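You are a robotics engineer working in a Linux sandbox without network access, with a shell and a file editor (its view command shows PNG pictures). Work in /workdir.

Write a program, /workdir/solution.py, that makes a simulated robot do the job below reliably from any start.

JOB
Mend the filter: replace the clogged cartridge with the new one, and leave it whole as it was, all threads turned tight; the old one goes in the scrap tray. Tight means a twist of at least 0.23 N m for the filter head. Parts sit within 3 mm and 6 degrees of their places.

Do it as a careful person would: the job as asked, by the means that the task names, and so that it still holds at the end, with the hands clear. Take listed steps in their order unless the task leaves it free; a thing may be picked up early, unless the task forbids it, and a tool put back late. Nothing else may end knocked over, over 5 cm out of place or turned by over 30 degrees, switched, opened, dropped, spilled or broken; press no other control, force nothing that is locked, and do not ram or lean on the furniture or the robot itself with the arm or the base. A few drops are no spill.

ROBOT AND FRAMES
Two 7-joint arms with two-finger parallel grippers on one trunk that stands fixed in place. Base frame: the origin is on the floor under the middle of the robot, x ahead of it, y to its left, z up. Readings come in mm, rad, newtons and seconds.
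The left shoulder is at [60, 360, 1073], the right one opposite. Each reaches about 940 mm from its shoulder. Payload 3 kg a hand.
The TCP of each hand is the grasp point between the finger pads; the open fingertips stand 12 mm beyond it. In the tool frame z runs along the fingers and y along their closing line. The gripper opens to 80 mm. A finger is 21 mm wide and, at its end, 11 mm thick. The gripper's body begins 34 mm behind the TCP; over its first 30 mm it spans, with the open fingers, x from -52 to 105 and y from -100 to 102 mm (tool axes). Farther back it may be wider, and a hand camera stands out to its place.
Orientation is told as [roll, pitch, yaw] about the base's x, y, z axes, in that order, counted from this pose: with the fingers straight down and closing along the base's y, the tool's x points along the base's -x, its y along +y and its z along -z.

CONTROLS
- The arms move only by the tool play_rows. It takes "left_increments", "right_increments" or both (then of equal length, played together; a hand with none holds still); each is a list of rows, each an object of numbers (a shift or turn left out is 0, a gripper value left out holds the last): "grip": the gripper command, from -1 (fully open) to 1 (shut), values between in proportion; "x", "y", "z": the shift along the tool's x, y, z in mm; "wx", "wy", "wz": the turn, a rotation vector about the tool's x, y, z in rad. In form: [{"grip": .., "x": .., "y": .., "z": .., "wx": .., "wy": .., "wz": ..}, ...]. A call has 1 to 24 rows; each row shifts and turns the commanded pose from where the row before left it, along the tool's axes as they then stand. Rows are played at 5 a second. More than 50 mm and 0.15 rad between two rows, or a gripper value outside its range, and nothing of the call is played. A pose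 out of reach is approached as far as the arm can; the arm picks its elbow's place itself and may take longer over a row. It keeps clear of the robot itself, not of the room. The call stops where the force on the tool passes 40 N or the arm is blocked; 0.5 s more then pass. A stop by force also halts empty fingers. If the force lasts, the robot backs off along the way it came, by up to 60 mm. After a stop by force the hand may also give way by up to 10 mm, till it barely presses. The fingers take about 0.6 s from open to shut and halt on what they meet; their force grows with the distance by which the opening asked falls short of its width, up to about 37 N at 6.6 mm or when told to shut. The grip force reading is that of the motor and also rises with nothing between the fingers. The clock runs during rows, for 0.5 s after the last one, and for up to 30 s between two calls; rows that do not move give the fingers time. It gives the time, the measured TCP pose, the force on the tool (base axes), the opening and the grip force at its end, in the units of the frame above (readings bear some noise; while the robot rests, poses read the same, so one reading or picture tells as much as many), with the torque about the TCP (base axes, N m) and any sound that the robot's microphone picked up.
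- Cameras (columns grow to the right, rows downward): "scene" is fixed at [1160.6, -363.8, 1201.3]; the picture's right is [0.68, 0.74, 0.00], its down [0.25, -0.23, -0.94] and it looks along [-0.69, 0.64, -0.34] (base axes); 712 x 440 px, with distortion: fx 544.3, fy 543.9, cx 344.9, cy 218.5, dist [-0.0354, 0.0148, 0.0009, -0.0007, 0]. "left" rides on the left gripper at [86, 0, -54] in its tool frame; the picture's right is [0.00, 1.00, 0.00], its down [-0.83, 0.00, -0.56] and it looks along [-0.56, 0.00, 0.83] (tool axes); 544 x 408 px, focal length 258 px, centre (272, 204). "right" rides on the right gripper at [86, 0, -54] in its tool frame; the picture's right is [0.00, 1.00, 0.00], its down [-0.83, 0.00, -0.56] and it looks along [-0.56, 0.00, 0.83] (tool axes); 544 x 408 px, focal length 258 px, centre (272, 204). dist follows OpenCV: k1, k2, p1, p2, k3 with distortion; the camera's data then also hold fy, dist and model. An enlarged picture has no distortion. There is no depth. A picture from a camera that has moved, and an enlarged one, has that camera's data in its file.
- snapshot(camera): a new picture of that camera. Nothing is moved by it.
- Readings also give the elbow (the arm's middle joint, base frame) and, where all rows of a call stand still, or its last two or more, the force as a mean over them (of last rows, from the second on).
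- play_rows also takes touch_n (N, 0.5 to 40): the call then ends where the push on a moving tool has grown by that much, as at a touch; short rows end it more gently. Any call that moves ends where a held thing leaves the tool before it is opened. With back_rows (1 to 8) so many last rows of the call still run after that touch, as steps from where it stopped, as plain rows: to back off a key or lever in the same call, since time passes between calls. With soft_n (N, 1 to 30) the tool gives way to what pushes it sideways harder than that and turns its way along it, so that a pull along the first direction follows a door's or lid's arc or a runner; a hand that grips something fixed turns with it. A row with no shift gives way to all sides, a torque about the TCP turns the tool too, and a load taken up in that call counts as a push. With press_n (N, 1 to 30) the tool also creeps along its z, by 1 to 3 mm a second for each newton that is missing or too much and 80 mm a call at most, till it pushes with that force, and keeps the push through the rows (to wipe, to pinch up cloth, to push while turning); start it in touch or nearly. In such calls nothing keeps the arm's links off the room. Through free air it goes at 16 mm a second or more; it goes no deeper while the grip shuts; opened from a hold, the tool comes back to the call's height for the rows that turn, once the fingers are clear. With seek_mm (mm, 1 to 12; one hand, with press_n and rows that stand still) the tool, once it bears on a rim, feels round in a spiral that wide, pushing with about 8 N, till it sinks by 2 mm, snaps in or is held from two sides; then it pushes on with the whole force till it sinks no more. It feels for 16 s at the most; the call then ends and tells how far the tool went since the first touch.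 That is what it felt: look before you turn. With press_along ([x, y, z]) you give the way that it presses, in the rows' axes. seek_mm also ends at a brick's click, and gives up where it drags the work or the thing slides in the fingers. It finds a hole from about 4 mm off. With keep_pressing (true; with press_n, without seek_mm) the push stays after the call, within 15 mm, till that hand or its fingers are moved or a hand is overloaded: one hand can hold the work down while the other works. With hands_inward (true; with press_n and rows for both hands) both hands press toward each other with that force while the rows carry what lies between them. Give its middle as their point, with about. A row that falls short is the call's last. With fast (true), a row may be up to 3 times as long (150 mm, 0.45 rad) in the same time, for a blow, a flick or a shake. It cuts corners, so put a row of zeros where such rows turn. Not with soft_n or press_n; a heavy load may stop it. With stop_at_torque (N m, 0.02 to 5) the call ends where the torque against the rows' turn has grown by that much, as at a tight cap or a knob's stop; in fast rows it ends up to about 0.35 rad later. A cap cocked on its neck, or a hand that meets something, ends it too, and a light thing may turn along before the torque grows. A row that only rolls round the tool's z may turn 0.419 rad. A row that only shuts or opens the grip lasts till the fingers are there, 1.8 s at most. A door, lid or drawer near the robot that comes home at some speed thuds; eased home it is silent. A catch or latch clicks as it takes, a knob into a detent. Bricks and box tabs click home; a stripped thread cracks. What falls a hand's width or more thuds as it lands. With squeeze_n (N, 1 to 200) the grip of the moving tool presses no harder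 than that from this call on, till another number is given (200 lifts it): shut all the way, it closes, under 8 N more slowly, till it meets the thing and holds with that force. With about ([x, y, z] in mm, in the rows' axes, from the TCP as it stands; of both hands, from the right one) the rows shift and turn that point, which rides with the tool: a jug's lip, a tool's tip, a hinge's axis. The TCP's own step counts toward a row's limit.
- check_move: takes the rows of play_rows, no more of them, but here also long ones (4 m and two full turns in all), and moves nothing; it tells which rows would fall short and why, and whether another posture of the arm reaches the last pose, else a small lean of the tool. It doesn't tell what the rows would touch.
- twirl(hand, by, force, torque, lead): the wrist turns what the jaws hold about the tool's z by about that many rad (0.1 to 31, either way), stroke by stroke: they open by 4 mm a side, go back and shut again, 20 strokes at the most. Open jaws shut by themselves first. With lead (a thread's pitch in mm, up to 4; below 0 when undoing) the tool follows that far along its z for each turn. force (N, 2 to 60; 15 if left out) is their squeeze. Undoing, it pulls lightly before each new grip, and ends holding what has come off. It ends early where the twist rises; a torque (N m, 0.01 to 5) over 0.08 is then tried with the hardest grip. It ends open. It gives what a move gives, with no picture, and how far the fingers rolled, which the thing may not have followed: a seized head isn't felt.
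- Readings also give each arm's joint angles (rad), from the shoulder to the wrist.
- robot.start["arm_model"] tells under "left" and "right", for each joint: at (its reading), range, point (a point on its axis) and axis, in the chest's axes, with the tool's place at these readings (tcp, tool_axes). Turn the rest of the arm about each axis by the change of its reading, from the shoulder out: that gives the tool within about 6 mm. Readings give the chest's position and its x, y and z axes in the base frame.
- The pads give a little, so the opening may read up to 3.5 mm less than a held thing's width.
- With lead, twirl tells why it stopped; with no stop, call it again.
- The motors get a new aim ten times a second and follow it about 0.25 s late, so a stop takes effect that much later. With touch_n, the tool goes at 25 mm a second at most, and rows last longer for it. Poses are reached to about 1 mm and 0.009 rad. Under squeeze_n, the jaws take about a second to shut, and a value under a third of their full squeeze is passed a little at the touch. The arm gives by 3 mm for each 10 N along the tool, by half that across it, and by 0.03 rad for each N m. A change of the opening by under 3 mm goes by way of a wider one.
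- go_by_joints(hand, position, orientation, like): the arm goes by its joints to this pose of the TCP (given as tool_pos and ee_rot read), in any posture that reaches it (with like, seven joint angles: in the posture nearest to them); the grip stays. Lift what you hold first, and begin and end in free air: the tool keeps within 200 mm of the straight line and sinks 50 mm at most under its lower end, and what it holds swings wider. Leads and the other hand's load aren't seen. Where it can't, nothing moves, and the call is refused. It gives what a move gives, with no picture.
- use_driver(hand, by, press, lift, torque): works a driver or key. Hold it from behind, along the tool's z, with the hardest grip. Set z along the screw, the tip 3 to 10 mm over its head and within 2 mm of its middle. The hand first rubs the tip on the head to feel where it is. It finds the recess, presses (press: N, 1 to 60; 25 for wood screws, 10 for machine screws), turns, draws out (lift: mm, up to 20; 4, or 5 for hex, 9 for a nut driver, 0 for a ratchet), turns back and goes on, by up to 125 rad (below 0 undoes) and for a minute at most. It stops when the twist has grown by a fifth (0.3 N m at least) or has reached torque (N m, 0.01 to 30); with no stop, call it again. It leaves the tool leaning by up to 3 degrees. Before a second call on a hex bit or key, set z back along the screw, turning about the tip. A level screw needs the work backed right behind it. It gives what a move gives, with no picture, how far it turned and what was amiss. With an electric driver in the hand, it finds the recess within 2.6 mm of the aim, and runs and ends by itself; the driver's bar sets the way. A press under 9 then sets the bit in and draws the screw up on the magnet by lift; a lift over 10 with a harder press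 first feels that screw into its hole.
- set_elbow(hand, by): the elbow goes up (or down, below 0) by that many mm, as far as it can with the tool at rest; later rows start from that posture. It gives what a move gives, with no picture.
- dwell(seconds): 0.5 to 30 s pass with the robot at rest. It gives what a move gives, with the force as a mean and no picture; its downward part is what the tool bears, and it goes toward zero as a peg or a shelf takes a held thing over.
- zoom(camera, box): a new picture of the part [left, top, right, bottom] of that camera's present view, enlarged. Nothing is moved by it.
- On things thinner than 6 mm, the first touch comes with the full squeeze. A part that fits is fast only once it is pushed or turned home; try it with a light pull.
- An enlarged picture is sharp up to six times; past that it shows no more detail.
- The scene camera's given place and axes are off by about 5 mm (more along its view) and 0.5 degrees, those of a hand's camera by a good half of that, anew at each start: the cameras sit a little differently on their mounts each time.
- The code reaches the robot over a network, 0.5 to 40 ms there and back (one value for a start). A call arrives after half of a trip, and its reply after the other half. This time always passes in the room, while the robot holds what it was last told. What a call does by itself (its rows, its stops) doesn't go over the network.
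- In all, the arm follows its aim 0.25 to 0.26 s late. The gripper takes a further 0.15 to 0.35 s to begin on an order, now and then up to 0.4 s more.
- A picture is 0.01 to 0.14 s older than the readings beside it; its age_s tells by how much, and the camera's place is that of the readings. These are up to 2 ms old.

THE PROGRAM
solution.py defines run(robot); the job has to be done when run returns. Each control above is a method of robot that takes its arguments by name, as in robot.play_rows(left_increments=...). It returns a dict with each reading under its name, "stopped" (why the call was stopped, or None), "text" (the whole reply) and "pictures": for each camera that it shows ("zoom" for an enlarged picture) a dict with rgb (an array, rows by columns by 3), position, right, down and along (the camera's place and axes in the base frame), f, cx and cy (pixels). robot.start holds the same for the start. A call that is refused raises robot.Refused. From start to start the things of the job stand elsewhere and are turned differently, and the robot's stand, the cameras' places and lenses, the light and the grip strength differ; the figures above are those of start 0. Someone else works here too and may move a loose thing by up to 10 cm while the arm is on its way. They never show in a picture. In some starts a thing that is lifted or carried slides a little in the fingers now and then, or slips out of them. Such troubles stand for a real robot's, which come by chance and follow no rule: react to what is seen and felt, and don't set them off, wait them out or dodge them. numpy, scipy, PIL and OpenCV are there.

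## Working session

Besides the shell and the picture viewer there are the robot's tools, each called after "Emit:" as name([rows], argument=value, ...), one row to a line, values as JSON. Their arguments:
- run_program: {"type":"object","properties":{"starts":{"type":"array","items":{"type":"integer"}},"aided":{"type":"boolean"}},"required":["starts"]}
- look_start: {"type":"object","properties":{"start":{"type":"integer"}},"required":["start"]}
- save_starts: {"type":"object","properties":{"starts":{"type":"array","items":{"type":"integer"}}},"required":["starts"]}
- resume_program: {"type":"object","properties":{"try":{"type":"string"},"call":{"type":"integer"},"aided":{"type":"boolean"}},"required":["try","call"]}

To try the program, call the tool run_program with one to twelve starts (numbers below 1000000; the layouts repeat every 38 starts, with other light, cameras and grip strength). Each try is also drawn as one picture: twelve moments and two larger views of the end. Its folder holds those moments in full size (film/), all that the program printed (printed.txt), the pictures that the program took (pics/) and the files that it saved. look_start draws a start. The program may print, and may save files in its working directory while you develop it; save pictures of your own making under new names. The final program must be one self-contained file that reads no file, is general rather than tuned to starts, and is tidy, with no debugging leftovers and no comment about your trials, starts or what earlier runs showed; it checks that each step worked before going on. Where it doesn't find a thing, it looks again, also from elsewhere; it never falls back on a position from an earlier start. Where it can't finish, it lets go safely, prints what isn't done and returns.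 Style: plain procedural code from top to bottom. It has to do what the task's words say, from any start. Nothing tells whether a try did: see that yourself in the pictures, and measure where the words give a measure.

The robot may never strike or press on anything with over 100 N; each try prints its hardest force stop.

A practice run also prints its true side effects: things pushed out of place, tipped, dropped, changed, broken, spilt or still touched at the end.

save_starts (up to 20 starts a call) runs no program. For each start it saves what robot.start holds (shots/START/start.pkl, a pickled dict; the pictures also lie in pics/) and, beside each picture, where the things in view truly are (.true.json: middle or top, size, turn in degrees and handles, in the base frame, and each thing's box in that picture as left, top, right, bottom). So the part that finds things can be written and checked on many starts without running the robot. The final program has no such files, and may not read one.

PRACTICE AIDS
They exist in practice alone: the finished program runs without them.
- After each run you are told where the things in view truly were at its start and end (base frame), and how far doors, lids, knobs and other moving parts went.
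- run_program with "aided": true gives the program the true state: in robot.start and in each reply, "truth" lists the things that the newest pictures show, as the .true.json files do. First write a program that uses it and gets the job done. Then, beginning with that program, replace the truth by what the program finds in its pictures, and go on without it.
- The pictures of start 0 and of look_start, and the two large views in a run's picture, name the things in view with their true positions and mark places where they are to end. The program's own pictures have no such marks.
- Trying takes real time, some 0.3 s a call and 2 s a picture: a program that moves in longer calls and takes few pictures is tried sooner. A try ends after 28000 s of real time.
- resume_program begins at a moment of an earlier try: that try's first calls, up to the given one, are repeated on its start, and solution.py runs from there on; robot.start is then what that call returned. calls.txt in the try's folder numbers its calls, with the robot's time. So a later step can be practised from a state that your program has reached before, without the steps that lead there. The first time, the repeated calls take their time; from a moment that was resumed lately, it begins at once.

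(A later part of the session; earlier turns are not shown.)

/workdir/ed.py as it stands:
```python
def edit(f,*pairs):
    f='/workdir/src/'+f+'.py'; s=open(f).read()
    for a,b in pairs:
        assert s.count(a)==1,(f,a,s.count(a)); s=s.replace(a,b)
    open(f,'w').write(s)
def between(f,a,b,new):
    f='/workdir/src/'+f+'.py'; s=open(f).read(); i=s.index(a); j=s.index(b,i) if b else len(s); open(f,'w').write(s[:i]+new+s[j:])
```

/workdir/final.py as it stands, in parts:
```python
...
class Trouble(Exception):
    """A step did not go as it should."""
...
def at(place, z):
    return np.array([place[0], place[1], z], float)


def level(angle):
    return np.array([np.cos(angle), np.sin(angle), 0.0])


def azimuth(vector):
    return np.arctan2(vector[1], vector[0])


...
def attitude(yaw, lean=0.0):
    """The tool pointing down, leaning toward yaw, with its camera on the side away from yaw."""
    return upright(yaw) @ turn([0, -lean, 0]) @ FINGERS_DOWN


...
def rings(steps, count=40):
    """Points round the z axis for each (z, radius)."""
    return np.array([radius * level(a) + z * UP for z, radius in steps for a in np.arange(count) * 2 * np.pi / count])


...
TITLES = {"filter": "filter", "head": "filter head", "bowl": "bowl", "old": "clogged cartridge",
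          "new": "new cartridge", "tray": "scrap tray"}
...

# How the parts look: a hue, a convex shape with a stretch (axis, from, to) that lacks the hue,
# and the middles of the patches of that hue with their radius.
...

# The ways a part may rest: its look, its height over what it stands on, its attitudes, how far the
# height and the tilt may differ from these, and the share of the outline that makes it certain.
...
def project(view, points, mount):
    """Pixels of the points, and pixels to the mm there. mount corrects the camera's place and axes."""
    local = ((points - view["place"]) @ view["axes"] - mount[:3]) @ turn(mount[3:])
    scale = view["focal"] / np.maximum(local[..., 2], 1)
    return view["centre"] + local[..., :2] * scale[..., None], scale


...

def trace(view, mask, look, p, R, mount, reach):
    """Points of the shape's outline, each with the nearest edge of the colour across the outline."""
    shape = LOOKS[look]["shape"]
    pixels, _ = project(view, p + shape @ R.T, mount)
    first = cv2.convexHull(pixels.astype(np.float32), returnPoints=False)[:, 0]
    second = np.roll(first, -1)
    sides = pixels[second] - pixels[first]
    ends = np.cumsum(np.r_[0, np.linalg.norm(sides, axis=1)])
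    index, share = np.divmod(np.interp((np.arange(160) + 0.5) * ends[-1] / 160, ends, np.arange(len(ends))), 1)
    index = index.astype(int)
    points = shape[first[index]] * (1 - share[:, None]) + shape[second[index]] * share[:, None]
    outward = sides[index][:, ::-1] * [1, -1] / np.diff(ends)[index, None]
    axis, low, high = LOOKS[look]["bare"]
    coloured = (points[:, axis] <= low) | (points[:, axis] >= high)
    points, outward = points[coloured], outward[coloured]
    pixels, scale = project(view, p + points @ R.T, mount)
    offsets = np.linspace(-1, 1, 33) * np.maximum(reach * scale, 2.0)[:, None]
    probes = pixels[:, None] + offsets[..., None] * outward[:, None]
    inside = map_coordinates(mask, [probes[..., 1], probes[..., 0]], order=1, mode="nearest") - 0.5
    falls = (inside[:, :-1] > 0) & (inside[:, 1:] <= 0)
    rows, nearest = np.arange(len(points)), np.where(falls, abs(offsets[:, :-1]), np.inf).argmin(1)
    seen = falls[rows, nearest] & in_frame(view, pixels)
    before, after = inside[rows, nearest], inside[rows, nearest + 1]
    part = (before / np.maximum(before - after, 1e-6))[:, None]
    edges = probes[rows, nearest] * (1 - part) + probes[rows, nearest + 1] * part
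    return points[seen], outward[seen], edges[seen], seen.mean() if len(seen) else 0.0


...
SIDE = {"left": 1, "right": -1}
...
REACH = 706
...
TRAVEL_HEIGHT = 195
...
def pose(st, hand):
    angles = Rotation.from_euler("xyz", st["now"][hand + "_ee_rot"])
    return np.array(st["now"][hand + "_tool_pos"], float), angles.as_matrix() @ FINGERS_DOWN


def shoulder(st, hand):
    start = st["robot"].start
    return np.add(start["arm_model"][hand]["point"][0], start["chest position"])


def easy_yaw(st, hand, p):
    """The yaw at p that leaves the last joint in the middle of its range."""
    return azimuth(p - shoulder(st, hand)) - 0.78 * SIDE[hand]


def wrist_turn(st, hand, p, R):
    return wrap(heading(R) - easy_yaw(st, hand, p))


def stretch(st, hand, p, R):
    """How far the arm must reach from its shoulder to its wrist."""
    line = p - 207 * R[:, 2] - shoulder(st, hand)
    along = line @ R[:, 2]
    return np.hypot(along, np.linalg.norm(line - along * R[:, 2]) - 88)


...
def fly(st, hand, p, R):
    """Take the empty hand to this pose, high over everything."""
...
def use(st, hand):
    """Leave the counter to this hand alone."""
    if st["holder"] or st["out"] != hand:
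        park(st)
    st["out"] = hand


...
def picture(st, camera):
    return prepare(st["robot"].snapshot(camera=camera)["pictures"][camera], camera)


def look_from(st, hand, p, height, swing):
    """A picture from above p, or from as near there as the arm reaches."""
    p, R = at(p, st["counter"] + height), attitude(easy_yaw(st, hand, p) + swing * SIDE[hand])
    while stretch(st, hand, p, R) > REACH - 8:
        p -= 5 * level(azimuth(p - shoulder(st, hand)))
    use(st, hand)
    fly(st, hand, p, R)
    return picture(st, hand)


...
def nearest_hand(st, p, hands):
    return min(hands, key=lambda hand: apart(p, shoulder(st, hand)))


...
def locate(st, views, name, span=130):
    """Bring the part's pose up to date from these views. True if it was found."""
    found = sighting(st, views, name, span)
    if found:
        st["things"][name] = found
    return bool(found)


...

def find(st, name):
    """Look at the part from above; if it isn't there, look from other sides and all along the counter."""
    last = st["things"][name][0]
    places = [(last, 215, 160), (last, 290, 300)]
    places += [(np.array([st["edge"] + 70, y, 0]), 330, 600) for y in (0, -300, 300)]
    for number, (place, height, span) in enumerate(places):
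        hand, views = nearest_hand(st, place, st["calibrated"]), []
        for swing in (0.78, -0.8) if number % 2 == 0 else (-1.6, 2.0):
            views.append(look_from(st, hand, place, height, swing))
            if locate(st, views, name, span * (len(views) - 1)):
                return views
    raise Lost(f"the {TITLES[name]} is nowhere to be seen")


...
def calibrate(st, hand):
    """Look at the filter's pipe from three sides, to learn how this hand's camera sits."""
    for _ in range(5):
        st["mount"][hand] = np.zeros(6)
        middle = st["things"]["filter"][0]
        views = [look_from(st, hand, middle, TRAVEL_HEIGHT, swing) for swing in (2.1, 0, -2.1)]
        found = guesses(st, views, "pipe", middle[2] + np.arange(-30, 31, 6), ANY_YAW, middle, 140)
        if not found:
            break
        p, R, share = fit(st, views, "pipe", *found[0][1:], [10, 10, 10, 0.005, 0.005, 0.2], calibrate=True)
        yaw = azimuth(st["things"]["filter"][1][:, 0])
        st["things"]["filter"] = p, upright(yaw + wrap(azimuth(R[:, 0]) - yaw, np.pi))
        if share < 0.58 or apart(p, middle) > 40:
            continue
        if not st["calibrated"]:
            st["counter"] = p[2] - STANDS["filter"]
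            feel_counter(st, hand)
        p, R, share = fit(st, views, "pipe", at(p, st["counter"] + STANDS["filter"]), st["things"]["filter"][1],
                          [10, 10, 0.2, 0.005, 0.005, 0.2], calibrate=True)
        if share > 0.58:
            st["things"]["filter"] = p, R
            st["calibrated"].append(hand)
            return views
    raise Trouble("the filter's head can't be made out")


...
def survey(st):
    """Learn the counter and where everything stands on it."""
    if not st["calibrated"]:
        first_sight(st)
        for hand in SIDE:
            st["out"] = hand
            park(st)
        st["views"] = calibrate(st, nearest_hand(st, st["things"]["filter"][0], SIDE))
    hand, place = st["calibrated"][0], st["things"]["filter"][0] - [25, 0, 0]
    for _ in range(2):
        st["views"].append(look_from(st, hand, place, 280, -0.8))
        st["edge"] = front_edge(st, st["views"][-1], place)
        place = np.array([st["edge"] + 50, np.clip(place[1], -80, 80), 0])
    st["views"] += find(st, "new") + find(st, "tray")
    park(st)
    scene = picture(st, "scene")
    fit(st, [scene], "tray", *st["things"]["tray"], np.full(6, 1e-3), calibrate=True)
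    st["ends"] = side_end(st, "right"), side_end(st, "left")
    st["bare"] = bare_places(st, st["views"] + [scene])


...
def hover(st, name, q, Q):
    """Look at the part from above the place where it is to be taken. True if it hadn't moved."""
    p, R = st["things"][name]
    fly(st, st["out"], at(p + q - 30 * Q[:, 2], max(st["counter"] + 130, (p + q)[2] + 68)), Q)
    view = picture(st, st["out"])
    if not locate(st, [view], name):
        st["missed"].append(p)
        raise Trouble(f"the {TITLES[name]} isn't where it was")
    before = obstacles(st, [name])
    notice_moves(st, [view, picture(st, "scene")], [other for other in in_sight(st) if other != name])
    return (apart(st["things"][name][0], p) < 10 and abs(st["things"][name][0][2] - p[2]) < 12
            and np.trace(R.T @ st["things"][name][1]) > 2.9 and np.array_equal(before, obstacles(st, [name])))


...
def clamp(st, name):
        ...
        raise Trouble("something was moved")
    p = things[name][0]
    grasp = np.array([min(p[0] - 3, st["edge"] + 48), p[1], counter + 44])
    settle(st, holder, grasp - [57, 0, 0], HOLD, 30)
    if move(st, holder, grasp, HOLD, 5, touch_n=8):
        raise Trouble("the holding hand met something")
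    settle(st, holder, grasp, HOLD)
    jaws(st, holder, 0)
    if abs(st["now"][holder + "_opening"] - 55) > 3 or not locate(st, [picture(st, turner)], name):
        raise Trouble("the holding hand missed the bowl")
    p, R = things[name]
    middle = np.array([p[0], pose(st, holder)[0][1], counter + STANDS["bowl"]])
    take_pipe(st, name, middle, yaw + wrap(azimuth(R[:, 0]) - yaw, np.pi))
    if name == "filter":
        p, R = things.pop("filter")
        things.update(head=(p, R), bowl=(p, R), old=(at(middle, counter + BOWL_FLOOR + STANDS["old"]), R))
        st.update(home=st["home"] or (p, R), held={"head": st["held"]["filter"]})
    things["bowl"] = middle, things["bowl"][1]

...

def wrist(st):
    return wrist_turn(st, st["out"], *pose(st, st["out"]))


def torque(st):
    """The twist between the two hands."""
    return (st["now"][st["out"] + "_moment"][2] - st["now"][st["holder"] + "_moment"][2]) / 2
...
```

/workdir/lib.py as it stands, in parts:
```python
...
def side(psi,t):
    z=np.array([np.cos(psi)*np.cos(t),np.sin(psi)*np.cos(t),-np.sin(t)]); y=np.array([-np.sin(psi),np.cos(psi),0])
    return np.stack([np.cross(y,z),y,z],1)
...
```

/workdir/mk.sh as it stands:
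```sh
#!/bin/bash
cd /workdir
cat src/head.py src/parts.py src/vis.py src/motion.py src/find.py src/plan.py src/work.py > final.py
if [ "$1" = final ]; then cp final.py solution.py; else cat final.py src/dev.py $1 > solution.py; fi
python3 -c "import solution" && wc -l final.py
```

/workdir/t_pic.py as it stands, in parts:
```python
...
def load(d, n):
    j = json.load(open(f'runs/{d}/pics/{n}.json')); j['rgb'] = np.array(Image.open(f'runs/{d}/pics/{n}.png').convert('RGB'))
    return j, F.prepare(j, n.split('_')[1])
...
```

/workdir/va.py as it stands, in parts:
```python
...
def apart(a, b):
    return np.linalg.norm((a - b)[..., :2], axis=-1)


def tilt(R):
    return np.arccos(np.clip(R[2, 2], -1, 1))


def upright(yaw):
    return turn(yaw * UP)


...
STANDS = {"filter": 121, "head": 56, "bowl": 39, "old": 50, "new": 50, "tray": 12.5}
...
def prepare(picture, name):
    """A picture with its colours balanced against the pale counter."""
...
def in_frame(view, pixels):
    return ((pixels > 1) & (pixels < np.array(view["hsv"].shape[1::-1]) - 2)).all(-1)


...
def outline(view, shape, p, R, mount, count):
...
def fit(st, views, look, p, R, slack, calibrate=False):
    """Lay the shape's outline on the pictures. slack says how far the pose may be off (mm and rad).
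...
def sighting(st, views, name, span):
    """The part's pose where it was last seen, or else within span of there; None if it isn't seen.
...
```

```bash
cd /workdir && python3 mkvar.py vd 24.6 10.5 && python3 - <<'E'
import numpy as np, final_v1 as A, vb, vd
from t_pic import load
st = dict(mount={k: np.zeros(6) for k in ('left', 'right', 'scene')})
for n in '059_left 063_right 066_right 068_right 079_right 102_right 126_right 149_right 176_right 269_right 092_left 094_left'.split():
    j,v=load('035_start1011',n)
    print(n,[ (q[:2].round(1).tolist(), round(s,2)) for F in (A,vb,vd) for q,Q,s in [F.fit(st,[v],'pipe',np.array([630,149,901.]),F.upright(np.radians(-89)),[10,10,.1,.005,.005,.2])]])
E
time python3 t_pipe.py 030,031,032,033 final_v1 vb vd
```

```text
059_left [([632.6, 152.3], np.float64(0.69)), ([632.7, 150.6], np.float64(0.89)), ([632.7, 150.9], np.float64(0.86))]
063_right [([630.4, 150.0], np.float64(0.55)), ([630.4, 151.6], np.float64(0.76)), ([630.3, 151.8], np.float64(0.75))]
066_right [([629.3, 157.3], np.float64(0.35)), ([629.3, 149.1], np.float64(0.71)), ([629.3, 148.7], np.float64(0.73))]
068_right [([632.2, 148.7], np.float64(0.95)), ([632.1, 148.2], np.float64(0.97)), ([632.1, 148.5], np.float64(0.96))]
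079_right [([629.2, 147.3], np.float64(0.42)), ([629.4, 149.1], np.float64(0.7)), ([628.5, 148.6], np.float64(0.76))]
102_right [([628.1, 157.5], np.float64(0.36)), ([628.5, 148.9], np.float64(0.71)), ([628.5, 148.4], np.float64(0.72))]
126_right [([627.9, 157.4], np.float64(0.35)), ([628.4, 148.7], np.float64(0.7)), ([628.5, 148.3], np.float64(0.74))]
149_right [([628.0, 157.3], np.float64(0.35)), ([628.3, 148.6], np.float64(0.75)), ([628.5, 148.2], np.float64(0.82))]
176_right [([627.7, 157.8], np.float64(0.32)), ([629.3, 148.9], np.float64(0.75)), ([629.2, 148.4], np.float64(0.74))]
269_right [([629.2, 147.4], np.float64(0.42)), ([629.5, 148.9], np.float64(0.72)), ([628.5, 148.4], np.float64(0.76))]
092_left [([629.7, 152.3], np.float64(0.88)), ([629.7, 151.6], np.float64(0.92)), ([629.0, 152.2], np.float64(0.88))]
094_left [([630.0, 149.0], np.float64(0.0)), ([630.0, 149.0], np.float64(0.0)), ([630.0, 149.0], np.float64(0.0))]
hover final_v1   n 644 share [0.04 0.19 0.57 0.79 0.84] err [ 1.   1.8  4.6 19.4] yaw [0.4 1.1 3.7] away -0.53
hover vb         n 644 share [0.   0.22 0.65 0.8  0.85] err [0.9 1.7 3.9 9.8] yaw [0.5 1.2 3.8] away 0.1
hover vd         n 644 share [0.   0.21 0.67 0.8  0.84] err [ 0.9  1.7  3.8 11.2] yaw [0.4 1.1 3.7] away -0.19
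look  final_v1   n 200 share [0.09 0.29 0.36 0.66 0.76] err [1.5 4.  6.3 9.2] yaw [1.  3.4 5.4] away 0.44
look  vb         n 200 share [0.   0.25 0.37 0.69 0.79] err [1.4 3.8 5.8 6.7] yaw [1.2 3.2 7.1] away 0.26
look  vd         n 200 share [0.   0.24 0.38 0.69 0.78] err [1.4 3.7 6.1 6.4] yaw [1.  2.9 6.6] away 0.0
far   final_v1   n 139 share [0.   0.   0.09 0.38 0.58] err [ 2.1  6.6 13.5 22.6] yaw [2.2 4.3 8. ] away 0.77
far   vb         n 139 share [0.   0.   0.06 0.39 0.66] err [2.  4.1 8.6 9.9] yaw [2.1 4.2 8.6] away 0.78
far   vd         n 139 share [0.   0.   0.06 0.38 0.66] err [ 1.8  3.9  8.3 11. ] yaw [1.7 4.1 8.3] away 0.46
scene final_v1   n 382 share [0.   0.   0.21 0.52 0.65] err [ 3.9  8.4 25.  31.8] yaw [ 2.9  8.  16.4] away 0.58
scene vb         n 382 share [0.   0.   0.2  0.5  0.66] err [ 4.4 10.5 28.5 39.9] yaw [ 2.5  7.2 16.5] away 0.53
scene vd         n 382 share [0.   0.   0.18 0.5  0.65] err [ 4.4 10.  27.9 39.9] yaw [ 2.2  6.1 14.8] away 0.34
real	4m35.989s
user	8m39.184s
sys	0m2.669s
```

```bash
cd /workdir && python3 - <<'E'
from ed import *
s=open('src/parts.py').read()
a=s.index('# How the parts look:'); b=s.index('# The ways a part may rest')
s=s[:a]+'''# How the parts look: a hue, convex shapes with a stretch of z that lacks the hue, and the middles
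# of the patches of that hue with their radius.
BRASS, OLIVE, GREEN = (36, 51), (47, 66), (125, 165)
PIPE_ENDS = [rings([(side * 24.6, 10.5), (side * 34, 10.5)])[:, ::-1] for side in (1, -1)]
TRAY_SHAPE = np.vstack([rings([(-12, 6), (12.5, 8)]) + [x, y, 0] for x in (-62, 62) for y in (-42, 42)])
LOOKS = {
    "pipe": dict(hue=BRASS, shapes=PIPE_ENDS, patches=[(-29, 0, 0), (29, 0, 0)], radius=9),
    "pipe end": dict(hue=BRASS, shapes=PIPE_ENDS[:1], patches=[(32, 0, 0)], radius=11),
    "bowl": dict(hue=(190, 210), shapes=[rings([(-39, 25), (-35, 27.5), (25, 27.7), (39, 25.7)])], bare=(-8, 22),
                 patches=[(0, 0, -25), (0, 0, 30)], radius=27),
    "new": dict(hue=GREEN, shapes=[rings([(-50, 21), (50, 21)])], bare=(-44, 44),
                patches=[(0, 0, -47), (0, 0, 47)], radius=18),
    "old": dict(hue=(21, 66), shapes=[rings([(-50, 20.8), (50, 20.8)])],
                patches=[(0, 0, -30), (0, 0, 0), (0, 0, 30)], radius=24),
    "new cap": dict(hue=GREEN, shapes=[rings([(43, 21), (50, 21)])], patches=[(0, 0, 47)], radius=20),
    "old cap": dict(hue=OLIVE, shapes=[rings([(44, 20.8), (50, 20.8)])], patches=[(0, 0, 47)], radius=20),
    "tray": dict(hue=(-5, 20), shapes=[TRAY_SHAPE], patches=[(-22, 0, 0), (22, 0, 0)], radius=42),
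}

'''+s[b:]
open('src/parts.py','w').write(s)
s=open('src/vis.py').read()
a=s.index('def trace('); b=s.index('    pixels, scale = project(view, p + points @ R.T, mount)\n    offsets')
s=s[:a]+'''def outline(view, look, shape, p, R, mount):
    """Points along the coloured stretches of the shape's outline, each with the outward way in the picture."""
    pixels, _ = project(view, p + shape @ R.T, mount)
    first = cv2.convexHull(pixels.astype(np.float32), returnPoints=False)[:, 0]
    second = np.roll(first, -1)
    sides = pixels[second] - pixels[first]
    ends = np.cumsum(np.r_[0, np.linalg.norm(sides, axis=1)])
    count = 160 // len(LOOKS[look]["shapes"])
    index, share = np.divmod(np.interp((np.arange(count) + 0.5) * ends[-1] / count, ends, np.arange(len(ends))), 1)
    index = index.astype(int)
    points = shape[first[index]] * (1 - share[:, None]) + shape[second[index]] * share[:, None]
    outward = sides[index][:, ::-1] * [1, -1] / np.diff(ends)[index, None]
    low, high = LOOKS[look].get("bare", (0, 0))
    coloured = (points[:, 2] <= low) | (points[:, 2] >= high)
    if look == "pipe":
        # The pipe's end face mirrors what lies before it, so the rim toward the camera is left out.
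        facing = np.clip((view["place"] - p) @ R[:, 0], shape[:, 0].min(), shape[:, 0].max())
        coloured = abs(points[:, 0] - facing) > 0.01
    return points[coloured], outward[coloured]


def trace(view, mask, look, p, R, mount, reach):
    """Points of the look's outline, each with the nearest edge of the colour across the outline."""
    outlines = [outline(view, look, shape, p, R, mount) for shape in LOOKS[look]["shapes"]]
    points, outward = map(np.vstack, zip(*outlines))
'''+s[b:]
open('src/vis.py','w').write(s)
edit('find', ('''def look_from(st, hand, p, height, swing):
    """A picture from above p, or from as near there as the arm reaches."""
    p, R = at(p, st["counter"] + height), attitude(easy_yaw(st, hand, p) + swing * SIDE[hand])
    while stretch(st, hand, p, R) > REACH - 8:
        p -= 5 * level(azimuth(p - shoulder(st, hand)))
    use(st, hand)
    fly(st, hand, p, R)
    return picture(st, hand)
''','''def look_from(st, p, height, swing):
    """A picture from above p, or from as near there as the arm reaches."""
    hand = st["out"]
    p, R = at(p, st["counter"] + height), attitude(easy_yaw(st, hand, p) + swing * SIDE[hand])
    while stretch(st, hand, p, R) > REACH - 8:
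        p -= 5 * level(azimuth(p - shoulder(st, hand)))
    fly(st, hand, p, R)
    return picture(st, hand)
'''),('''        hand, views = nearest_hand(st, place, st["calibrated"]), []
''','''        use(st, nearest_hand(st, place, st["calibrated"]))
        views = []
'''),('look_from(st, hand, place, height, swing)','look_from(st, place, height, swing)'),
('''to learn how this hand's camera sits."""
''','''to learn how this hand's camera sits."""
    use(st, hand)
'''),('look_from(st, hand, middle, TRAVEL_HEIGHT, swing)','look_from(st, middle, TRAVEL_HEIGHT, swing)'),
('''    hand, place = st["calibrated"][0], st["things"]["filter"][0] - [25, 0, 0]
''','''    use(st, st["calibrated"][0])
    place = st["things"]["filter"][0] - [25, 0, 0]
'''),('look_from(st, hand, place, 280, -0.8)','look_from(st, place, 280, -0.8)'),
('''def find(st, name):
''','''def close_look(st, name):
    """Locate the part from where the hand stands, or else from another side. Gives the view that shows it."""
    hand = st["out"]
    view = picture(st, hand)
    if locate(st, [view], name):
        return view
    p, R = pose(st, hand)
    swing = wrist(st) - 1.3 * np.sign(wrist(st))
    view = look_from(st, st["things"][name][0], TRAVEL_HEIGHT, swing * SIDE[hand])
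    if not locate(st, [view], name):
        st["missed"].append(st["things"][name][0])
        raise Trouble(f"the {TITLES[name]} isn't where it was")
    fly(st, hand, p, R)
    return view


def find(st, name):
'''))
edit('work', ('''    view = picture(st, st["out"])
    if not locate(st, [view], name):
        st["missed"].append(p)
        raise Trouble(f"the {TITLES[name]} isn't where it was")
    before = obstacles''','''    view = close_look(st, name)
    before = obstacles'''),
('''    if abs(st["now"][holder + "_opening"] - 55) > 3 or not locate(st, [picture(st, turner)], name):
        raise Trouble("the holding hand missed the bowl")
''','''    if abs(st["now"][holder + "_opening"] - 55) > 3:
        raise Trouble("the holding hand missed the bowl")
    close_look(st, name)
'''),('''def wrist(st):
    return wrist_turn(st, st["out"], *pose(st, st["out"]))


''',''))
edit('motion', ('''def stretch(st, hand, p, R):
''','''def wrist(st):
    return wrist_turn(st, st["out"], *pose(st, st["out"]))


def stretch(st, hand, p, R):
'''))
E
./mk.sh; grep -n 'look_from' final.py; awk 'length>120{print FILENAME": "FNR": "length}' final.py
```

```text
1462 final.py
442:def look_from(st, p, height, swing):
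547:    view = look_from(st, st["things"][name][0], TRAVEL_HEIGHT, swing * SIDE[hand])
564:            views.append(look_from(st, place, height, swing))
613:        views = [look_from(st, middle, TRAVEL_HEIGHT, swing) for swing in (2.1, 0, -2.1)]
677:        st["views"].append(look_from(st, place, 280, -0.8))
```

```bash
cd /workdir && cat > t_fp.py <<'E'
import sys, glob, pickle, importlib, collections, numpy as np, cv2
from multiprocessing import Pool
MODS = sys.argv[2:]
def work(d):
    Fs = [importlib.import_module(m) for m in MODS]; F = Fs[0]; rng = np.random.default_rng(1); out = []
    L = pickle.load(open(d + '/log.pkl', 'rb')); T = None
    V = lambda e: F.prepare(dict(e['pic'], rgb=cv2.imdecode(e['pic']['rgb'], 1)[:, :, ::-1]), e['camera'])
    for n, e in enumerate(L):
        t = next((t for t in e['truth'] or [] if t['name'] == 'filter head'), None); T = t or T
        if e['bare'] is None or not T: continue
        name = 'head' if 'head' in e['things'] else 'filter'
        c = np.array(T['centre'], float); held = name in e['held']
        st = dict(mount=e['mount'], things=dict(e['things']), counter=e['counter'], bare=e['bare'], missed=[])
        def trial(kind, views, last, span):
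            row = dict(kind=kind, d=d[5:], n=n)
            for m, G in zip(MODS, Fs):
                st['things'][name] = last; r = G.sighting(st, views, name, span)
                row[m] = 'none' if r is None else 'right' if np.linalg.norm(r[0] - 22 * r[1][:, 2] - c) < 12 else 'wrong'
            out.append(row)
        if held and t and e['caller'][-1] == 'put' and T['tilt'] < 3:
            row = dict(kind='held', d=d[5:], n=n)
            for m, G in zip(MODS, Fs):
                q, Q, s = G.fit(st, [V(e)], 'pipe', *e['things'][name], [3, 3, 4, .1, .1, .05]); row[m] = (s, *(q - 22 * Q[:, 2] - c), np.degrees(F.tilt(Q)))
            out.append(row)
        if held or not t: continue
        p, R = e['things'][name]
        if e['caller'][-1] == 'look_from' and n and L[n - 1]['caller'] == e['caller'] and L[n - 1]['camera'] == e['camera'] and (T['tilt'] > 5 or rng.random() < .15):
            trial('pair fallen' if T['tilt'] > 5 else 'pair', [V(L[n - 1]), V(e)], (F.at(c, e['counter'] + F.STANDS[name]) + 60 * F.level(n), F.upright(0)), 160)
        if T['tilt'] > 5: 
            if e['caller'][-1] == 'hover' and F.apart(p, c) < 35: trial('fallen hover', [V(e)], (p, R), 130)
            continue
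        if rng.random() > .5: continue
        v = V(e); cam = 'scene' if e['camera'] == 'scene' else 'hand'
        if np.linalg.norm(v['place'] - p) < 230 or cam == 'scene':
            trial('moved ' + cam, [v], (p + 90 * F.level(rng.random() * 6.3), R), 130)
        far = [q for q in e['bare'][rng.permutation(len(e['bare']))[:60]] if F.apart(q, p) > 230 and F.in_frame(v, F.project(v, F.at(q, p[2])[None], np.zeros(6))[0])[0]]
        if far: trial('absent ' + cam, [v], (F.at(far[0], p[2]), R), 130)
    return out
if __name__ == '__main__':
    ds = sorted(d for r in sys.argv[1].split(',') for d in glob.glob(f'runs/{r}_start*'))
    rows = sum(Pool(2).map(work, ds, 1), []); pickle.dump(rows, open('fp_rows.pkl', 'wb'))
    for k in sorted({r['kind'] for r in rows}):
        for m in MODS:
            x = [r[m] for r in rows if r['kind'] == k]
            if k == 'held': x = np.array(x); print(k, m, len(x), 'share', np.percentile(x[:, 0], [0, 5, 25, 50]).round(2), 'err', np.percentile(np.linalg.norm(x[:, 1:4], axis=1), [50, 90, 100]).round(1), 'tilt', np.percentile(x[:, 4], [50, 90, 100]).round(1))
            else: print(k, m, dict(collections.Counter(x)))
    print([(r['kind'], r['d'], r['n'], [r[m] for m in MODS]) for r in rows if r['kind'] != 'held' and 'scene' not in r['kind'] and r[MODS[0]] != r[MODS[1]]])
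E
time python3 t_fp.py 030,031,032,033,034 final_v1 final
```

```text
Still running in the background as job /tmp/bash_jobs.1000/20b429a255e5 (pid 5546).
```

```bash
cat /tmp/bash_jobs.1000/20b429a255e5/stdout | cut -c1-2600; cat /tmp/bash_jobs.1000/20b429a255e5/stderr | tail -4
```

```text
absent hand final_v1 {'none': 782, 'wrong': 22, 'right': 1}
absent hand final {'none': 784, 'wrong': 20, 'right': 1}
absent scene final_v1 {'none': 185, 'wrong': 30}
absent scene final {'wrong': 17, 'none': 198}
fallen hover final_v1 {'right': 9, 'none': 2, 'wrong': 1}
fallen hover final {'right': 9, 'wrong': 2, 'none': 1}
held final_v1 511 share [0.32 0.6  0.71 0.74] err [2.1 3.4 4.9] tilt [0.6 1.4 5.9]
held final 511 share [0.3  0.52 0.7  0.74] err [2.  3.1 4.9] tilt [0.8 1.5 6. ]
moved hand final_v1 {'right': 505, 'none': 107, 'wrong': 1}
moved hand final {'right': 521, 'none': 92}
moved scene final_v1 {'right': 133, 'none': 60, 'wrong': 22}
moved scene final {'right': 139, 'none': 54, 'wrong': 22}
pair final_v1 {'wrong': 3, 'none': 26, 'right': 11}
pair final {'wrong': 4, 'none': 22, 'right': 14}
pair fallen final_v1 {'none': 22, 'right': 6, 'wrong': 3}
pair fallen final {'none': 25, 'right': 4, 'wrong': 2}
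[('absent hand', '030_start40', 30, ['wrong', 'none']), ('absent hand', '030_start40', 47, ['none', 'wrong']), ('moved hand', '030_start45', 13, ['none', 'right']), ('moved hand', '030_start46', 25, ['none', 'right']), ('moved hand', '030_start46', 34, ['none', 'right']), ('absent hand', '030_start48', 54, ['none', 'wrong']), ('moved hand', '030_start49', 23, ['none', 'right']), ('absent hand', '030_start49', 34, ['none', 'wrong']), ('absent hand', '030_start49', 63, ['wrong', 'none']), ('moved hand', '030_start49', 64, ['none', 'right']), ('moved hand', '031_start50', 13, ['none', 'right']), ('absent hand', '031_start51', 26, ['none', 'wrong']), ('absent hand', '031_start52', 25, ['wrong', 'none']), ('moved hand', '031_start55', 24, ['wrong', 'none']), ('absent hand', '031_start56', 32, ['none', 'wrong']), ('absent hand', '031_start57', 26, ['wrong', 'none']), ('moved hand', '031_start58', 13, ['none', 'right']), ('moved hand', '031_start58', 15, ['none', 'right']), ('absent hand', '031_start59', 30, ['none', 'wrong']), ('moved hand', '031_start59', 55, ['none', 'right']), ('pair', '031_start61', 15, ['none', 'right']), ('fallen hover', '032_start64', 65, ['right', 'wrong']), ('moved hand', '032_start65', 13, ['none', 'right']), ('absent hand', '032_start66', 22, ['wrong', 'none']), ('absent hand', '032_start67', 28, ['wrong', 'none']), ('moved hand', '032_start67', 48, ['none', 'right']), ('moved hand', '032_start67', 50, ['none', 'right']), ('moved hand', '032_start67', 51, ['none', 'right']), ('absent hand', '032_start73', 27, ['wrong', 'none']), ('moved hand', '032_start73', 56, ['right', 'none']), ('pair', '033_start100', 46, ['none', 'wrong']), ('moved hand', '033_start109', 21, ['none', 'right']), ('moved hand', '033_start109', 27, ['none', 'right']), ('moved hand',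 '033_start110', 47, ['none', 'right']), ('absent hand', '033_start110', 49, ['wrong', 'none']), ('moved hand', '033_start112', 14, ['none', 'right']), ('absent hand', '033_start112', 26, ['wrong', 'none']), ('absent hand', '033_start112', 28, ['none', 'wrong']), ('moved hand', '033_start112', 49, ['right', 'none']), ('pair fallen', '033_start80', 32, ['right', 'none']), ('fallen hover', '033_start80', 38, ['none', 'right']), ('absent hand', '033_start80', 55, ['wrong', 'none']), ('absent hand', '033_start87', 33, ['none', 'wrong']), ('absent hand', '033_start87', 36, ['none', 'wrong']), ('moved hand', '034_start114', 38, ['none', 'right']), ('absent hand', '034_start116', 40, ['wrong', 'none']), ('pair', '034_start116', 71, ['none', 'right']), ('pair', '034_start117', 15, ['none', 'ri

real	24m22.401s
user	46m59.897s
sys	0m3.812s
```

```bash
cd /workdir && cat > t_fall2.py <<'E'
import sys, glob, pickle, importlib, collections, numpy as np, cv2
from multiprocessing import Pool
import final_v1 as A, final as B
def work(d):
    out = []
    try: L = pickle.load(open(d + '/log.pkl', 'rb'))
    except Exception: return out
    for n, e in enumerate(L):
        t = next((t for t in e['truth'] or [] if t['name'] == 'filter head'), None)
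        name = 'head' if 'head' in e['things'] else 'filter'
        if not t or t['tilt'] < 60 or e['camera'] == 'scene' or e['held'] or e.get('bare') is None: continue
        c = np.array(t['centre'], float)
        ok = [f['things'][name] for f in L[n:n + 8] if name in f['things'] and np.linalg.norm(f['things'][name][0] - 22 * f['things'][name][1][:, 2] - c) < 5 and abs(np.degrees(A.tilt(f['things'][name][1])) - t['tilt']) < 8]
        if not ok or abs(ok[0][1][2, 0]) > .8: continue
        p, R = ok[0]; rgb = e['pic']['rgb']; rgb = cv2.imdecode(rgb, 1)[:, :, ::-1] if rgb.ndim < 3 else rgb
        v = A.prepare(dict(e['pic'], rgb=rgb), e['camera']); st = dict(mount=e['mount'])
        if not A.in_frame(v, A.project(v, p + np.array([[36, 0, 0], [-36, 0, 0]]) @ R.T, np.zeros(6))[0]).all(): continue
        out.append((d[5:], n, e['caller'][-1], int(np.linalg.norm(v['place'] - p)), *[round(float(F.fit(st, [v], 'pipe', p, R, [10, 10, 1, .02, .02, .2])[2]), 2) for F in (A, B)]))
    return out
if __name__ == '__main__':
    rows = sum(Pool(2).map(work, sorted(glob.glob('runs/0[123]*_start*')), 1), [])
    for k in ('hover', 'look_from', 'put'):
        a = np.array([r[-2:] for r in rows if r[2] == k and r[3] < 380])
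        print(k, len(a), np.percentile(a, [5, 25, 50, 75], axis=0).T.round(2).tolist(), (a > .55).mean(0).round(2), (a > .4).mean(0).round(2))
    print([r for r in rows if abs(r[-1] - r[-2]) > .15])
E
time python3 t_fall2.py
```

```text
multiprocessing.pool.RemoteTraceback: 
"""
Traceback (most recent call last):
  File "/workdir/t_fall2.py", line 10, in work
    name = 'head' if 'head' in e['things'] else 'filter'
                               ~^^^^^^^^^^
KeyError: 'things'
"""

The above exception was the direct cause of the following exception:

Traceback (most recent call last):
  File "/workdir/t_fall2.py", line 21, in <module>
    rows = sum(Pool(2).map(work, sorted(glob.glob('runs/0[123]*_start*')), 1), [])
               ~~~~~~~~~~~^^^^^^^^^^^^^^^^^^^^^^^^^^^^^^^^^^^^^^^^^^^^^^^^^^^
KeyError: 'things'

real	0m4.020s
user	0m5.554s
sys	0m0.715s
```

```bash
cd /workdir && sed -i "s/^    for n, e in enumerate(L):/    if not isinstance(L, list) or not L or 'things' not in L[0] or 'mount' not in L[0]: return out\n    for n, e in enumerate(L):/" t_fall2.py && time python3 t_fall2.py 2>&1 | tail -8 | cut -c1-1800
```

```text
hover 4 [[0.54, 0.64, 0.74, 0.79], [0.53, 0.63, 0.71, 0.77]] [0.75 0.75] [1. 1.]
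look_from 8 [[0.48, 0.55, 0.64, 0.67], [0.5, 0.52, 0.6, 0.68]] [0.75 0.62] [1. 1.]
put 1 [[0.92, 0.92, 0.92, 0.92], [0.9, 0.9, 0.9, 0.9]] [1. 1.] [1. 1.]
[]
real	0m5.559s
user	0m7.799s
sys	0m0.862s
```

Emit:
run_program(starts=[1011,1005,1008,138,139,140,141,142,143,144,145,146], aided=true)

```text
start 1011: the program ran to its end; ended at 731 s after 392 calls; force stops 0; side effects: none; picture: runs/036_start1011/film.png
truly, at the start (base frame, mm): filter bowl middle [671.0, 260.0, 819.0], turned -88.0 degrees; new cartridge middle [811.0, 108.0, 830.0], turned 114.0 degrees; filter head middle [671.0, 260.0, 879.0], turned -88.0 degrees; tray top [682.0, 53.0, 784.0], turned -148.0 degrees; scrap tray middle [682.0, 53.0, 792.0], turned -148.0 degrees
truly, at the end (base frame, mm): filter bowl middle [671.0, 261.0, 819.0], turned -89.0 degrees; new cartridge middle [671.0, 261.0, 835.0], turned 120.0 degrees; filter head middle [671.0, 261.0, 879.0], turned -88.0 degrees; clogged cartridge middle [680.0, 53.0, 834.0], turned -87.0 degrees; tray top [682.0, 53.0, 784.0], turned -148.0 degrees
truly, parts that move: right upper drawer slides from 0 (shut) to 410 (open) mm: 0 at the start, 0 to 0 on the way, 0 at the end; counter cupboard door turns from 0 (shut) to 105 (open) degrees: 0 at the start, 0 to 0 on the way, 0 at the end
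Trouble: a part slipped out of the fingers

start 1005: the program ran to its end; ended at 736 s after 386 calls; force stops 0; side effects: none; picture: runs/036_start1005/film.png
truly, at the start (base frame, mm): filter bowl middle [636.0, 136.0, 819.0], turned -112.0 degrees; new cartridge middle [767.0, 183.0, 830.0], turned 35.0 degrees; filter head middle [636.0, 136.0, 879.0], turned -112.0 degrees; tray top [660.0, -65.0, 784.0], turned 0.0 degrees; scrap tray middle [660.0, -65.0, 792.0], turned 0.0 degrees
truly, at the end (base frame, mm): filter bowl middle [638.0, 135.0, 819.0], turned -112.0 degrees; new cartridge middle [638.0, 135.0, 835.0], turned 34.0 degrees; filter head middle [638.0, 135.0, 879.0], turned -112.0 degrees; clogged cartridge middle [659.0, -64.0, 834.0], turned -107.0 degrees; tray top [660.0, -65.0, 784.0], turned 0.0 degrees
truly, parts that move: counter cupboard door turns from 0 (shut) to 105 (open) degrees: 0 at the start, 0 to 0 on the way, 0 at the end; right upper drawer slides from 0 (shut) to 410 (open) mm: 0 at the start, 0 to 0 on the way, 0 at the end
Trouble: a part slipped out of the fingers

start 1008: the program ran to its end; ended at 688 s after 357 calls; force stops 0; side effects: none; picture: runs/036_start1008/film.png
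truly, at the start (base frame, mm): filter bowl middle [789.0, 53.0, 819.0], turned -71.0 degrees; new cartridge middle [743.0, 198.0, 830.0], turned 39.0 degrees; filter head middle [789.0, 53.0, 879.0], turned -71.0 degrees; tray top [652.0, 1.0, 784.0], turned -167.0 degrees; scrap tray middle [652.0, 1.0, 792.0], turned -167.0 degrees
truly, at the end (base frame, mm): filter bowl middle [789.0, 54.0, 819.0], turned -70.0 degrees; filter head middle [789.0, 54.0, 879.0], turned -70.0 degrees; clogged cartridge middle [652.0, -2.0, 834.0], turned -22.0 degrees; tray top [652.0, 1.0, 784.0], turned -167.0 degrees
truly, parts that move: counter cupboard door turns from 0 (shut) to 105 (open) degrees: 0 at the start, 0 to 0 on the way, 0 at the end; right upper drawer slides from 0 (shut) to 410 (open) mm: 0 at the start, 0 to 0 on the way, 0 at the end

start 138: the program ran to its end; ended at 694 s after 366 calls; force stops 0; side effects: none; picture: runs/036_start138/film.png
truly, at the start (base frame, mm): filter bowl middle [703.0, 142.0, 819.0], turned -107.0 degrees; new cartridge middle [547.0, 39.0, 830.0], turned 36.0 degrees; filter head middle [703.0, 142.0, 879.0], turned -107.0 degrees; tray top [677.0, -22.0, 784.0], turned -140.0 degrees; scrap tray middle [677.0, -22.0, 792.0], turned -140.0 degrees; lid middle [830.0, 300.0, 828.0], turned -90.0 degrees; body butter jar middle [830.0, 300.0, 805.0], turned -90.0 degrees
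truly, at the end (base frame, mm): filter bowl middle [702.0, 142.0, 819.0], turned -111.0 degrees; filter head middle [702.0, 142.0, 879.0], turned -107.0 degrees; clogged cartridge middle [676.0, -24.0, 834.0], turned -113.0 degrees; tray top [677.0, -22.0, 784.0], turned -140.0 degrees
truly, parts that move: right upper drawer slides from 0 (shut) to 410 (open) mm: 0 at the start, 0 to 0 on the way, 0 at the end; counter cupboard door turns from 0 (shut) to 105 (open) degrees: 0 at the start, 0 to 0 on the way, 0 at the end

start 139: the program ran to its end; ended at 769 s after 415 calls; force stops 0; side effects: none; picture: runs/036_start139/film.png
truly, at the start (base frame, mm): filter bowl middle [819.0, 208.0, 819.0], turned -52.0 degrees; new cartridge middle [719.0, 121.0, 830.0], turned 3.0 degrees; filter head middle [819.0, 208.0, 879.0], turned -52.0 degrees; tray top [766.0, -8.0, 784.0], turned -22.0 degrees; scrap tray middle [766.0, -8.0, 792.0], turned -22.0 degrees
truly, at the end (base frame, mm): filter bowl middle [820.0, 208.0, 819.0], turned -53.0 degrees; new cartridge middle [820.0, 208.0, 835.0], turned 7.0 degrees; filter head middle [820.0, 208.0, 879.0], turned -52.0 degrees; clogged cartridge middle [764.0, -9.0, 834.0], turned -39.0 degrees; tray top [766.0, -8.0, 784.0], turned -22.0 degrees
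truly, parts that move: right upper drawer slides from 0 (shut) to 410 (open) mm: 0 at the start, 0 to 0 on the way, 0 at the end; counter cupboard door turns from 0 (shut) to 105 (open) degrees: 0 at the start, 0 to 0 on the way, 0 at the end
Trouble: a part slipped out of the fingers
Trouble: a part slipped out of the fingers

start 140: the program ran to its end; ended at 658 s after 341 calls; force stops 0; side effects: none; picture: runs/036_start140/film.png
truly, at the start (base frame, mm): filter bowl middle [771.0, 93.0, 819.0], turned -64.0 degrees; new cartridge middle [671.0, 78.0, 830.0], turned 23.0 degrees; filter head middle [771.0, 93.0, 879.0], turned -64.0 degrees; tray top [765.0, -29.0, 784.0], turned 11.0 degrees; scrap tray middle [765.0, -29.0, 792.0], turned 11.0 degrees
truly, at the end (base frame, mm): filter bowl middle [772.0, 94.0, 819.0], turned -64.0 degrees; filter head middle [772.0, 94.0, 879.0], turned -64.0 degrees; clogged cartridge middle [764.0, -29.0, 834.0], turned -68.0 degrees; tray top [765.0, -29.0, 784.0], turned 11.0 degrees
truly, parts that move: right upper drawer slides from 0 (shut) to 410 (open) mm: 0 at the start, 0 to 0 on the way, 0 at the end; counter cupboard door turns from 0 (shut) to 105 (open) degrees: 0 at the start, 0 to 0 on the way, 0 at the end

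start 141: the program ran to its end; ended at 684 s after 345 calls; force stops 0; side effects: none; picture: runs/036_start141/film.png
truly, at the start (base frame, mm): filter bowl middle [755.0, 102.0, 819.0], turned -96.0 degrees; new cartridge middle [762.0, 191.0, 830.0], turned 40.0 degrees; filter head middle [755.0, 102.0, 879.0], turned -96.0 degrees; tray top [710.0, -15.0, 784.0], turned 0.0 degrees; scrap tray middle [710.0, -15.0, 792.0], turned 0.0 degrees
truly, at the end (base frame, mm): filter bowl middle [755.0, 102.0, 819.0], turned -97.0 degrees; filter head middle [755.0, 102.0, 879.0], turned -96.0 degrees; clogged cartridge middle [710.0, -11.0, 834.0], turned -89.0 degrees; tray top [710.0, -15.0, 784.0], turned 0.0 degrees
truly, parts that move: counter cupboard door turns from 0 (shut) to 105 (open) degrees: 0 at the start, 0 to 0 on the way, 0 at the end; right upper drawer slides from 0 (shut) to 410 (open) mm: 0 at the start, 0 to 0 on the way, 0 at the end

start 142: the program ran to its end; ended at 799 s after 433 calls; force stops 0; side effects: none; picture: runs/036_start142/film.png
truly, at the start (base frame, mm): filter bowl middle [785.0, 93.0, 819.0], turned -110.0 degrees; new cartridge middle [679.0, 135.0, 830.0], turned 87.0 degrees; filter head middle [785.0, 93.0, 879.0], turned -110.0 degrees; tray top [710.0, -65.0, 784.0], turned 0.0 degrees; scrap tray middle [710.0, -65.0, 792.0], turned 0.0 degrees
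truly, at the end (base frame, mm): filter bowl middle [786.0, 95.0, 819.0], turned -111.0 degrees; new cartridge middle [786.0, 95.0, 835.0], turned 87.0 degrees; filter head middle [786.0, 95.0, 879.0], turned -110.0 degrees; clogged cartridge middle [711.0, -66.0, 834.0], turned -112.0 degrees; tray top [710.0, -65.0, 784.0], turned 0.0 degrees
truly, parts that move: counter cupboard door turns from 0 (shut) to 105 (open) degrees: 0 at the start, 0 to 0 on the way, 0 at the end; right upper drawer slides from 0 (shut) to 410 (open) mm: 0 at the start, 0 to 0 on the way, 0 at the end
Trouble: a part slipped out of the fingers

start 143: the program ran to its end; ended at 1705 s after 1178 calls; force stops 0; side effects: none; picture: runs/036_start143/film.png
truly, at the start (base frame, mm): filter bowl middle [646.0, -1.0, 819.0], turned -65.0 degrees; new cartridge middle [557.0, 76.0, 830.0], turned 167.0 degrees; filter head middle [646.0, -1.0, 879.0], turned -65.0 degrees; tray top [630.0, -148.0, 784.0], turned -158.0 degrees; scrap tray middle [630.0, -148.0, 792.0], turned -158.0 degrees; lid middle [830.0, 250.0, 828.0], turned -90.0 degrees; body butter jar middle [830.0, 250.0, 805.0], turned -90.0 degrees; hairbrush middle [910.0, 129.0, 800.0], turned 172.0 degrees; toothbrush middle [890.0, 360.0, 788.0], turned 8.0 degrees; sponge middle [830.0, 470.0, 796.0]; right upper drawer middle [664.0, 300.0, 633.0], slid to 0.0 (shut 0.0, open 410.0)
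truly, at the end (base frame, mm): filter bowl middle [530.0, 91.0, 819.0], turned -68.0 degrees; new cartridge middle [531.0, 92.0, 835.0], turned 168.0 degrees; filter head middle [655.0, 0.0, 814.0], turned -20.0 degrees; clogged cartridge middle [628.0, -150.0, 834.0], turned -66.0 degrees; tray top [630.0, -148.0, 784.0], turned -158.0 degrees; scrap tray middle [630.0, -148.0, 792.0], turned -158.0 degrees; face cloth middle [951.0, -169.0, 783.0]; hairbrush middle [910.0, 129.0, 800.0], turned 172.0 degrees; counter cupboard door middle [494.0, -161.0, 536.0], turned to 0.0 degrees (shut 0.0, open 105.0)
truly, parts that move: right upper drawer slides from 0 (shut) to 410 (open) mm: 0 at the start, 0 to 0 on the way, 0 at the end; counter cupboard door turns from 0 (shut) to 105 (open) degrees: 0 at the start, 0 to 0 on the way, 0 at the end
CRASH        ~~~~^^^^^^^
  File "solution.py", line 1445, in run
    if not advance(st):
           ~~~~~~~^^^^
  File "solution.py", line 1563, in advance
    if st['now']['clock'] > 1700: raise SystemError('too long')
                                  ^^^^^^^^^^^^^^^^^^^^^^^^^^^^^
SystemError: too long

start 144: the program ran to its end; ended at 687 s after 369 calls; force stops 0; side effects: none; picture: runs/036_start144/film.png
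truly, at the start (base frame, mm): filter bowl middle [761.0, 127.0, 819.0], turned -69.0 degrees; new cartridge middle [733.0, 237.0, 830.0], turned -102.0 degrees; filter head middle [761.0, 127.0, 879.0], turned -69.0 degrees; tray top [760.0, -65.0, 784.0], turned 0.0 degrees; scrap tray middle [760.0, -65.0, 792.0], turned 0.0 degrees
truly, at the end (base frame, mm): filter bowl middle [760.0, 129.0, 819.0], turned -69.0 degrees; filter head middle [760.0, 129.0, 879.0], turned -69.0 degrees; clogged cartridge middle [758.0, -67.0, 834.0], turned -68.0 degrees; tray top [760.0, -65.0, 784.0], turned 0.0 degrees
truly, parts that move: counter cupboard door turns from 0 (shut) to 105 (open) degrees: 0 at the start, 0 to 0 on the way, 0 at the end; right upper drawer slides from 0 (shut) to 410 (open) mm: 0 at the start, 0 to 0 on the way, 0 at the end

start 145: the program ran to its end; ended at 788 s after 428 calls; force stops 0; side effects: none; picture: runs/036_start145/film.png
truly, at the start (base frame, mm): filter bowl middle [692.0, 124.0, 819.0], turned -137.0 degrees; new cartridge middle [638.0, 30.0, 830.0], turned -39.0 degrees; filter head middle [692.0, 124.0, 879.0], turned -137.0 degrees; tray top [660.0, -115.0, 784.0], turned 0.0 degrees; scrap tray middle [660.0, -115.0, 792.0], turned 0.0 degrees; lid middle [880.0, 350.0, 828.0], turned -90.0 degrees; body butter jar middle [880.0, 350.0, 805.0], turned -90.0 degrees
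truly, at the end (base frame, mm): filter bowl middle [693.0, 124.0, 819.0], turned -139.0 degrees; new cartridge middle [692.0, 123.0, 835.0], turned -38.0 degrees; filter head middle [693.0, 124.0, 879.0], turned -136.0 degrees; clogged cartridge middle [662.0, -114.0, 834.0], turned -145.0 degrees; tray top [660.0, -115.0, 784.0], turned 0.0 degrees
truly, parts that move: right upper drawer slides from 0 (shut) to 410 (open) mm: 0 at the start, 0 to 0 on the way, 0 at the end; counter cupboard door turns from 0 (shut) to 105 (open) degrees: 0 at the start, 0 to 0 on the way, 0 at the end
Trouble: a part slipped out of the fingers

start 146: the program ran to its end; ended at 814 s after 443 calls; force stops 0; side effects: none; picture: runs/036_start146/film.png
truly, at the start (base frame, mm): filter bowl middle [687.0, 168.0, 819.0], turned -95.0 degrees; new cartridge middle [824.0, 110.0, 830.0], turned -101.0 degrees; filter head middle [687.0, 168.0, 879.0], turned -95.0 degrees; tray top [661.0, -5.0, 784.0], turned -170.0 degrees; scrap tray middle [661.0, -5.0, 792.0], turned -170.0 degrees
truly, at the end (base frame, mm): filter bowl middle [688.0, 168.0, 819.0], turned 86.0 degrees; filter head middle [688.0, 168.0, 879.0], turned 84.0 degrees; clogged cartridge middle [659.0, -4.0, 834.0], turned -91.0 degrees; tray top [661.0, -5.0, 784.0], turned -170.0 degrees
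truly, parts that move: right upper drawer slides from 0 (shut) to 410 (open) mm: 0 at the start, 0 to 0 on the way, 0 at the end; counter cupboard door turns from 0 (shut) to 105 (open) degrees: 0 at the start, 0 to 0 on the way, 0 at the end
Trouble: a part slipped out of the fingers
```

```bash
cd /workdir && grep -n 'shift head' runs/036_start143/out.txt | head -30 | cut -c1-50 | tr '\n' ';'; echo; awk '/shift head on_the_bowl|shift new in_the_bowl/{c++} c>=2' runs/036_start143/out.txt | head -24 | cut -c1-200; echo ...; grep -B3 -A3 'shift head' runs/036_start143/out.txt | sed -n '40,52p' | cut -c1-200
```

```text
1576.3  shift new in_the_bowl
1584.2   locate #[254] new NOT FOUND [0.0, 0.52] 
1588.5   locate #[255] new [531.4  92.5 834.8] err [-0.6  1.5 -0.2] tilt 0/0 [0.0, 1.0] 
1594.4   NOTICED old [ 627.7 -149.9  833.8] -> [ 645.2 -182.2  829.8] err [ 17.2 -32.2  -4.2] tilt 0/0 <<<<
1603.3   locate #[257] new [532.   91.2 834.8] err [ 0.   0.2 -0.2] tilt 0/0 [1.0] 
1617.1   seize new r [532.5  91.2 874.2] yaw 0.79 lean 0.00 w 40.9 dz 0.4 
1617.1   route to [531.7  90.2 874.2] n 2 z [97] 
1621.0   slide #260 new [531.1  87.8 932.4] err [-0.9 -1.2  0.4] tilt 3/0 True True [ 1.4 -0.4 -0.2] [0.5 2.5 0. ] SLID
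1621.0   locate #[260] bowl [530.9  90.4 818.8] err [-1.1 -0.6 -0.2] tilt 0/0 [0.56] 
1659.5   release r [528.4  88.6 875.1] yaw 0.79 lean 0.04 w 40.9 ['new [528.2  88.7 835.9]']
1663.4   locate #[261] new [530.4  91.8 834.8] err [-0.6 -0.2 -0.2] tilt 0/0 [1.0] 
1663.4   locate #[261] bowl [528.4  89.6 818.8] err [-1.6 -1.4 -0.2] tilt 0/0 [0.65] 
1663.4  shift old in_the_tray
1673.2   locate #[262] old [ 627.1 -149.   833.8] err [-0.9  1.  -0.2] tilt 0/0 [0.07, 1.0] 
1683.0   locate #[264] old [ 627.4 -149.5  833.8] err [-0.6  0.5 -0.2] tilt 0/0 [1.0] 
1693.6   seize old r [ 626.8 -149.8  872.7] yaw 0.39 lean 0.00 w 41.3 dz -0.1 
1693.6   route to [ 627.1 -150.1  872.7] n 2 z [25] 
1695.9   slide #267 old [ 628.  -149.3  858.4] err [ 0.  -0.3 -0.6] tilt 0/0 True True [-0.  -0.4  0.2] [0.1 0.5 0.1] 
1695.9   locate #[267] tray [ 628.  -149.9  792.3] err [-2.  -1.9  0.3] dyaw -0.4 tilt 0/0 [0.72] 
1701.0   release r [ 627.5 -149.9  872.6] yaw 0.40 lean 0.00 w 41.3 ['old [ 628.  -149.6  833.7]']
1705.2   locate #[268] old [ 628.1 -149.5  833.8] err [ 0.1  0.5 -0.2] tilt 0/0 [1.0] 
Traceback (most recent call last):
  File "solution.py", line 1574, in run
    try: _run(robot)
...
```

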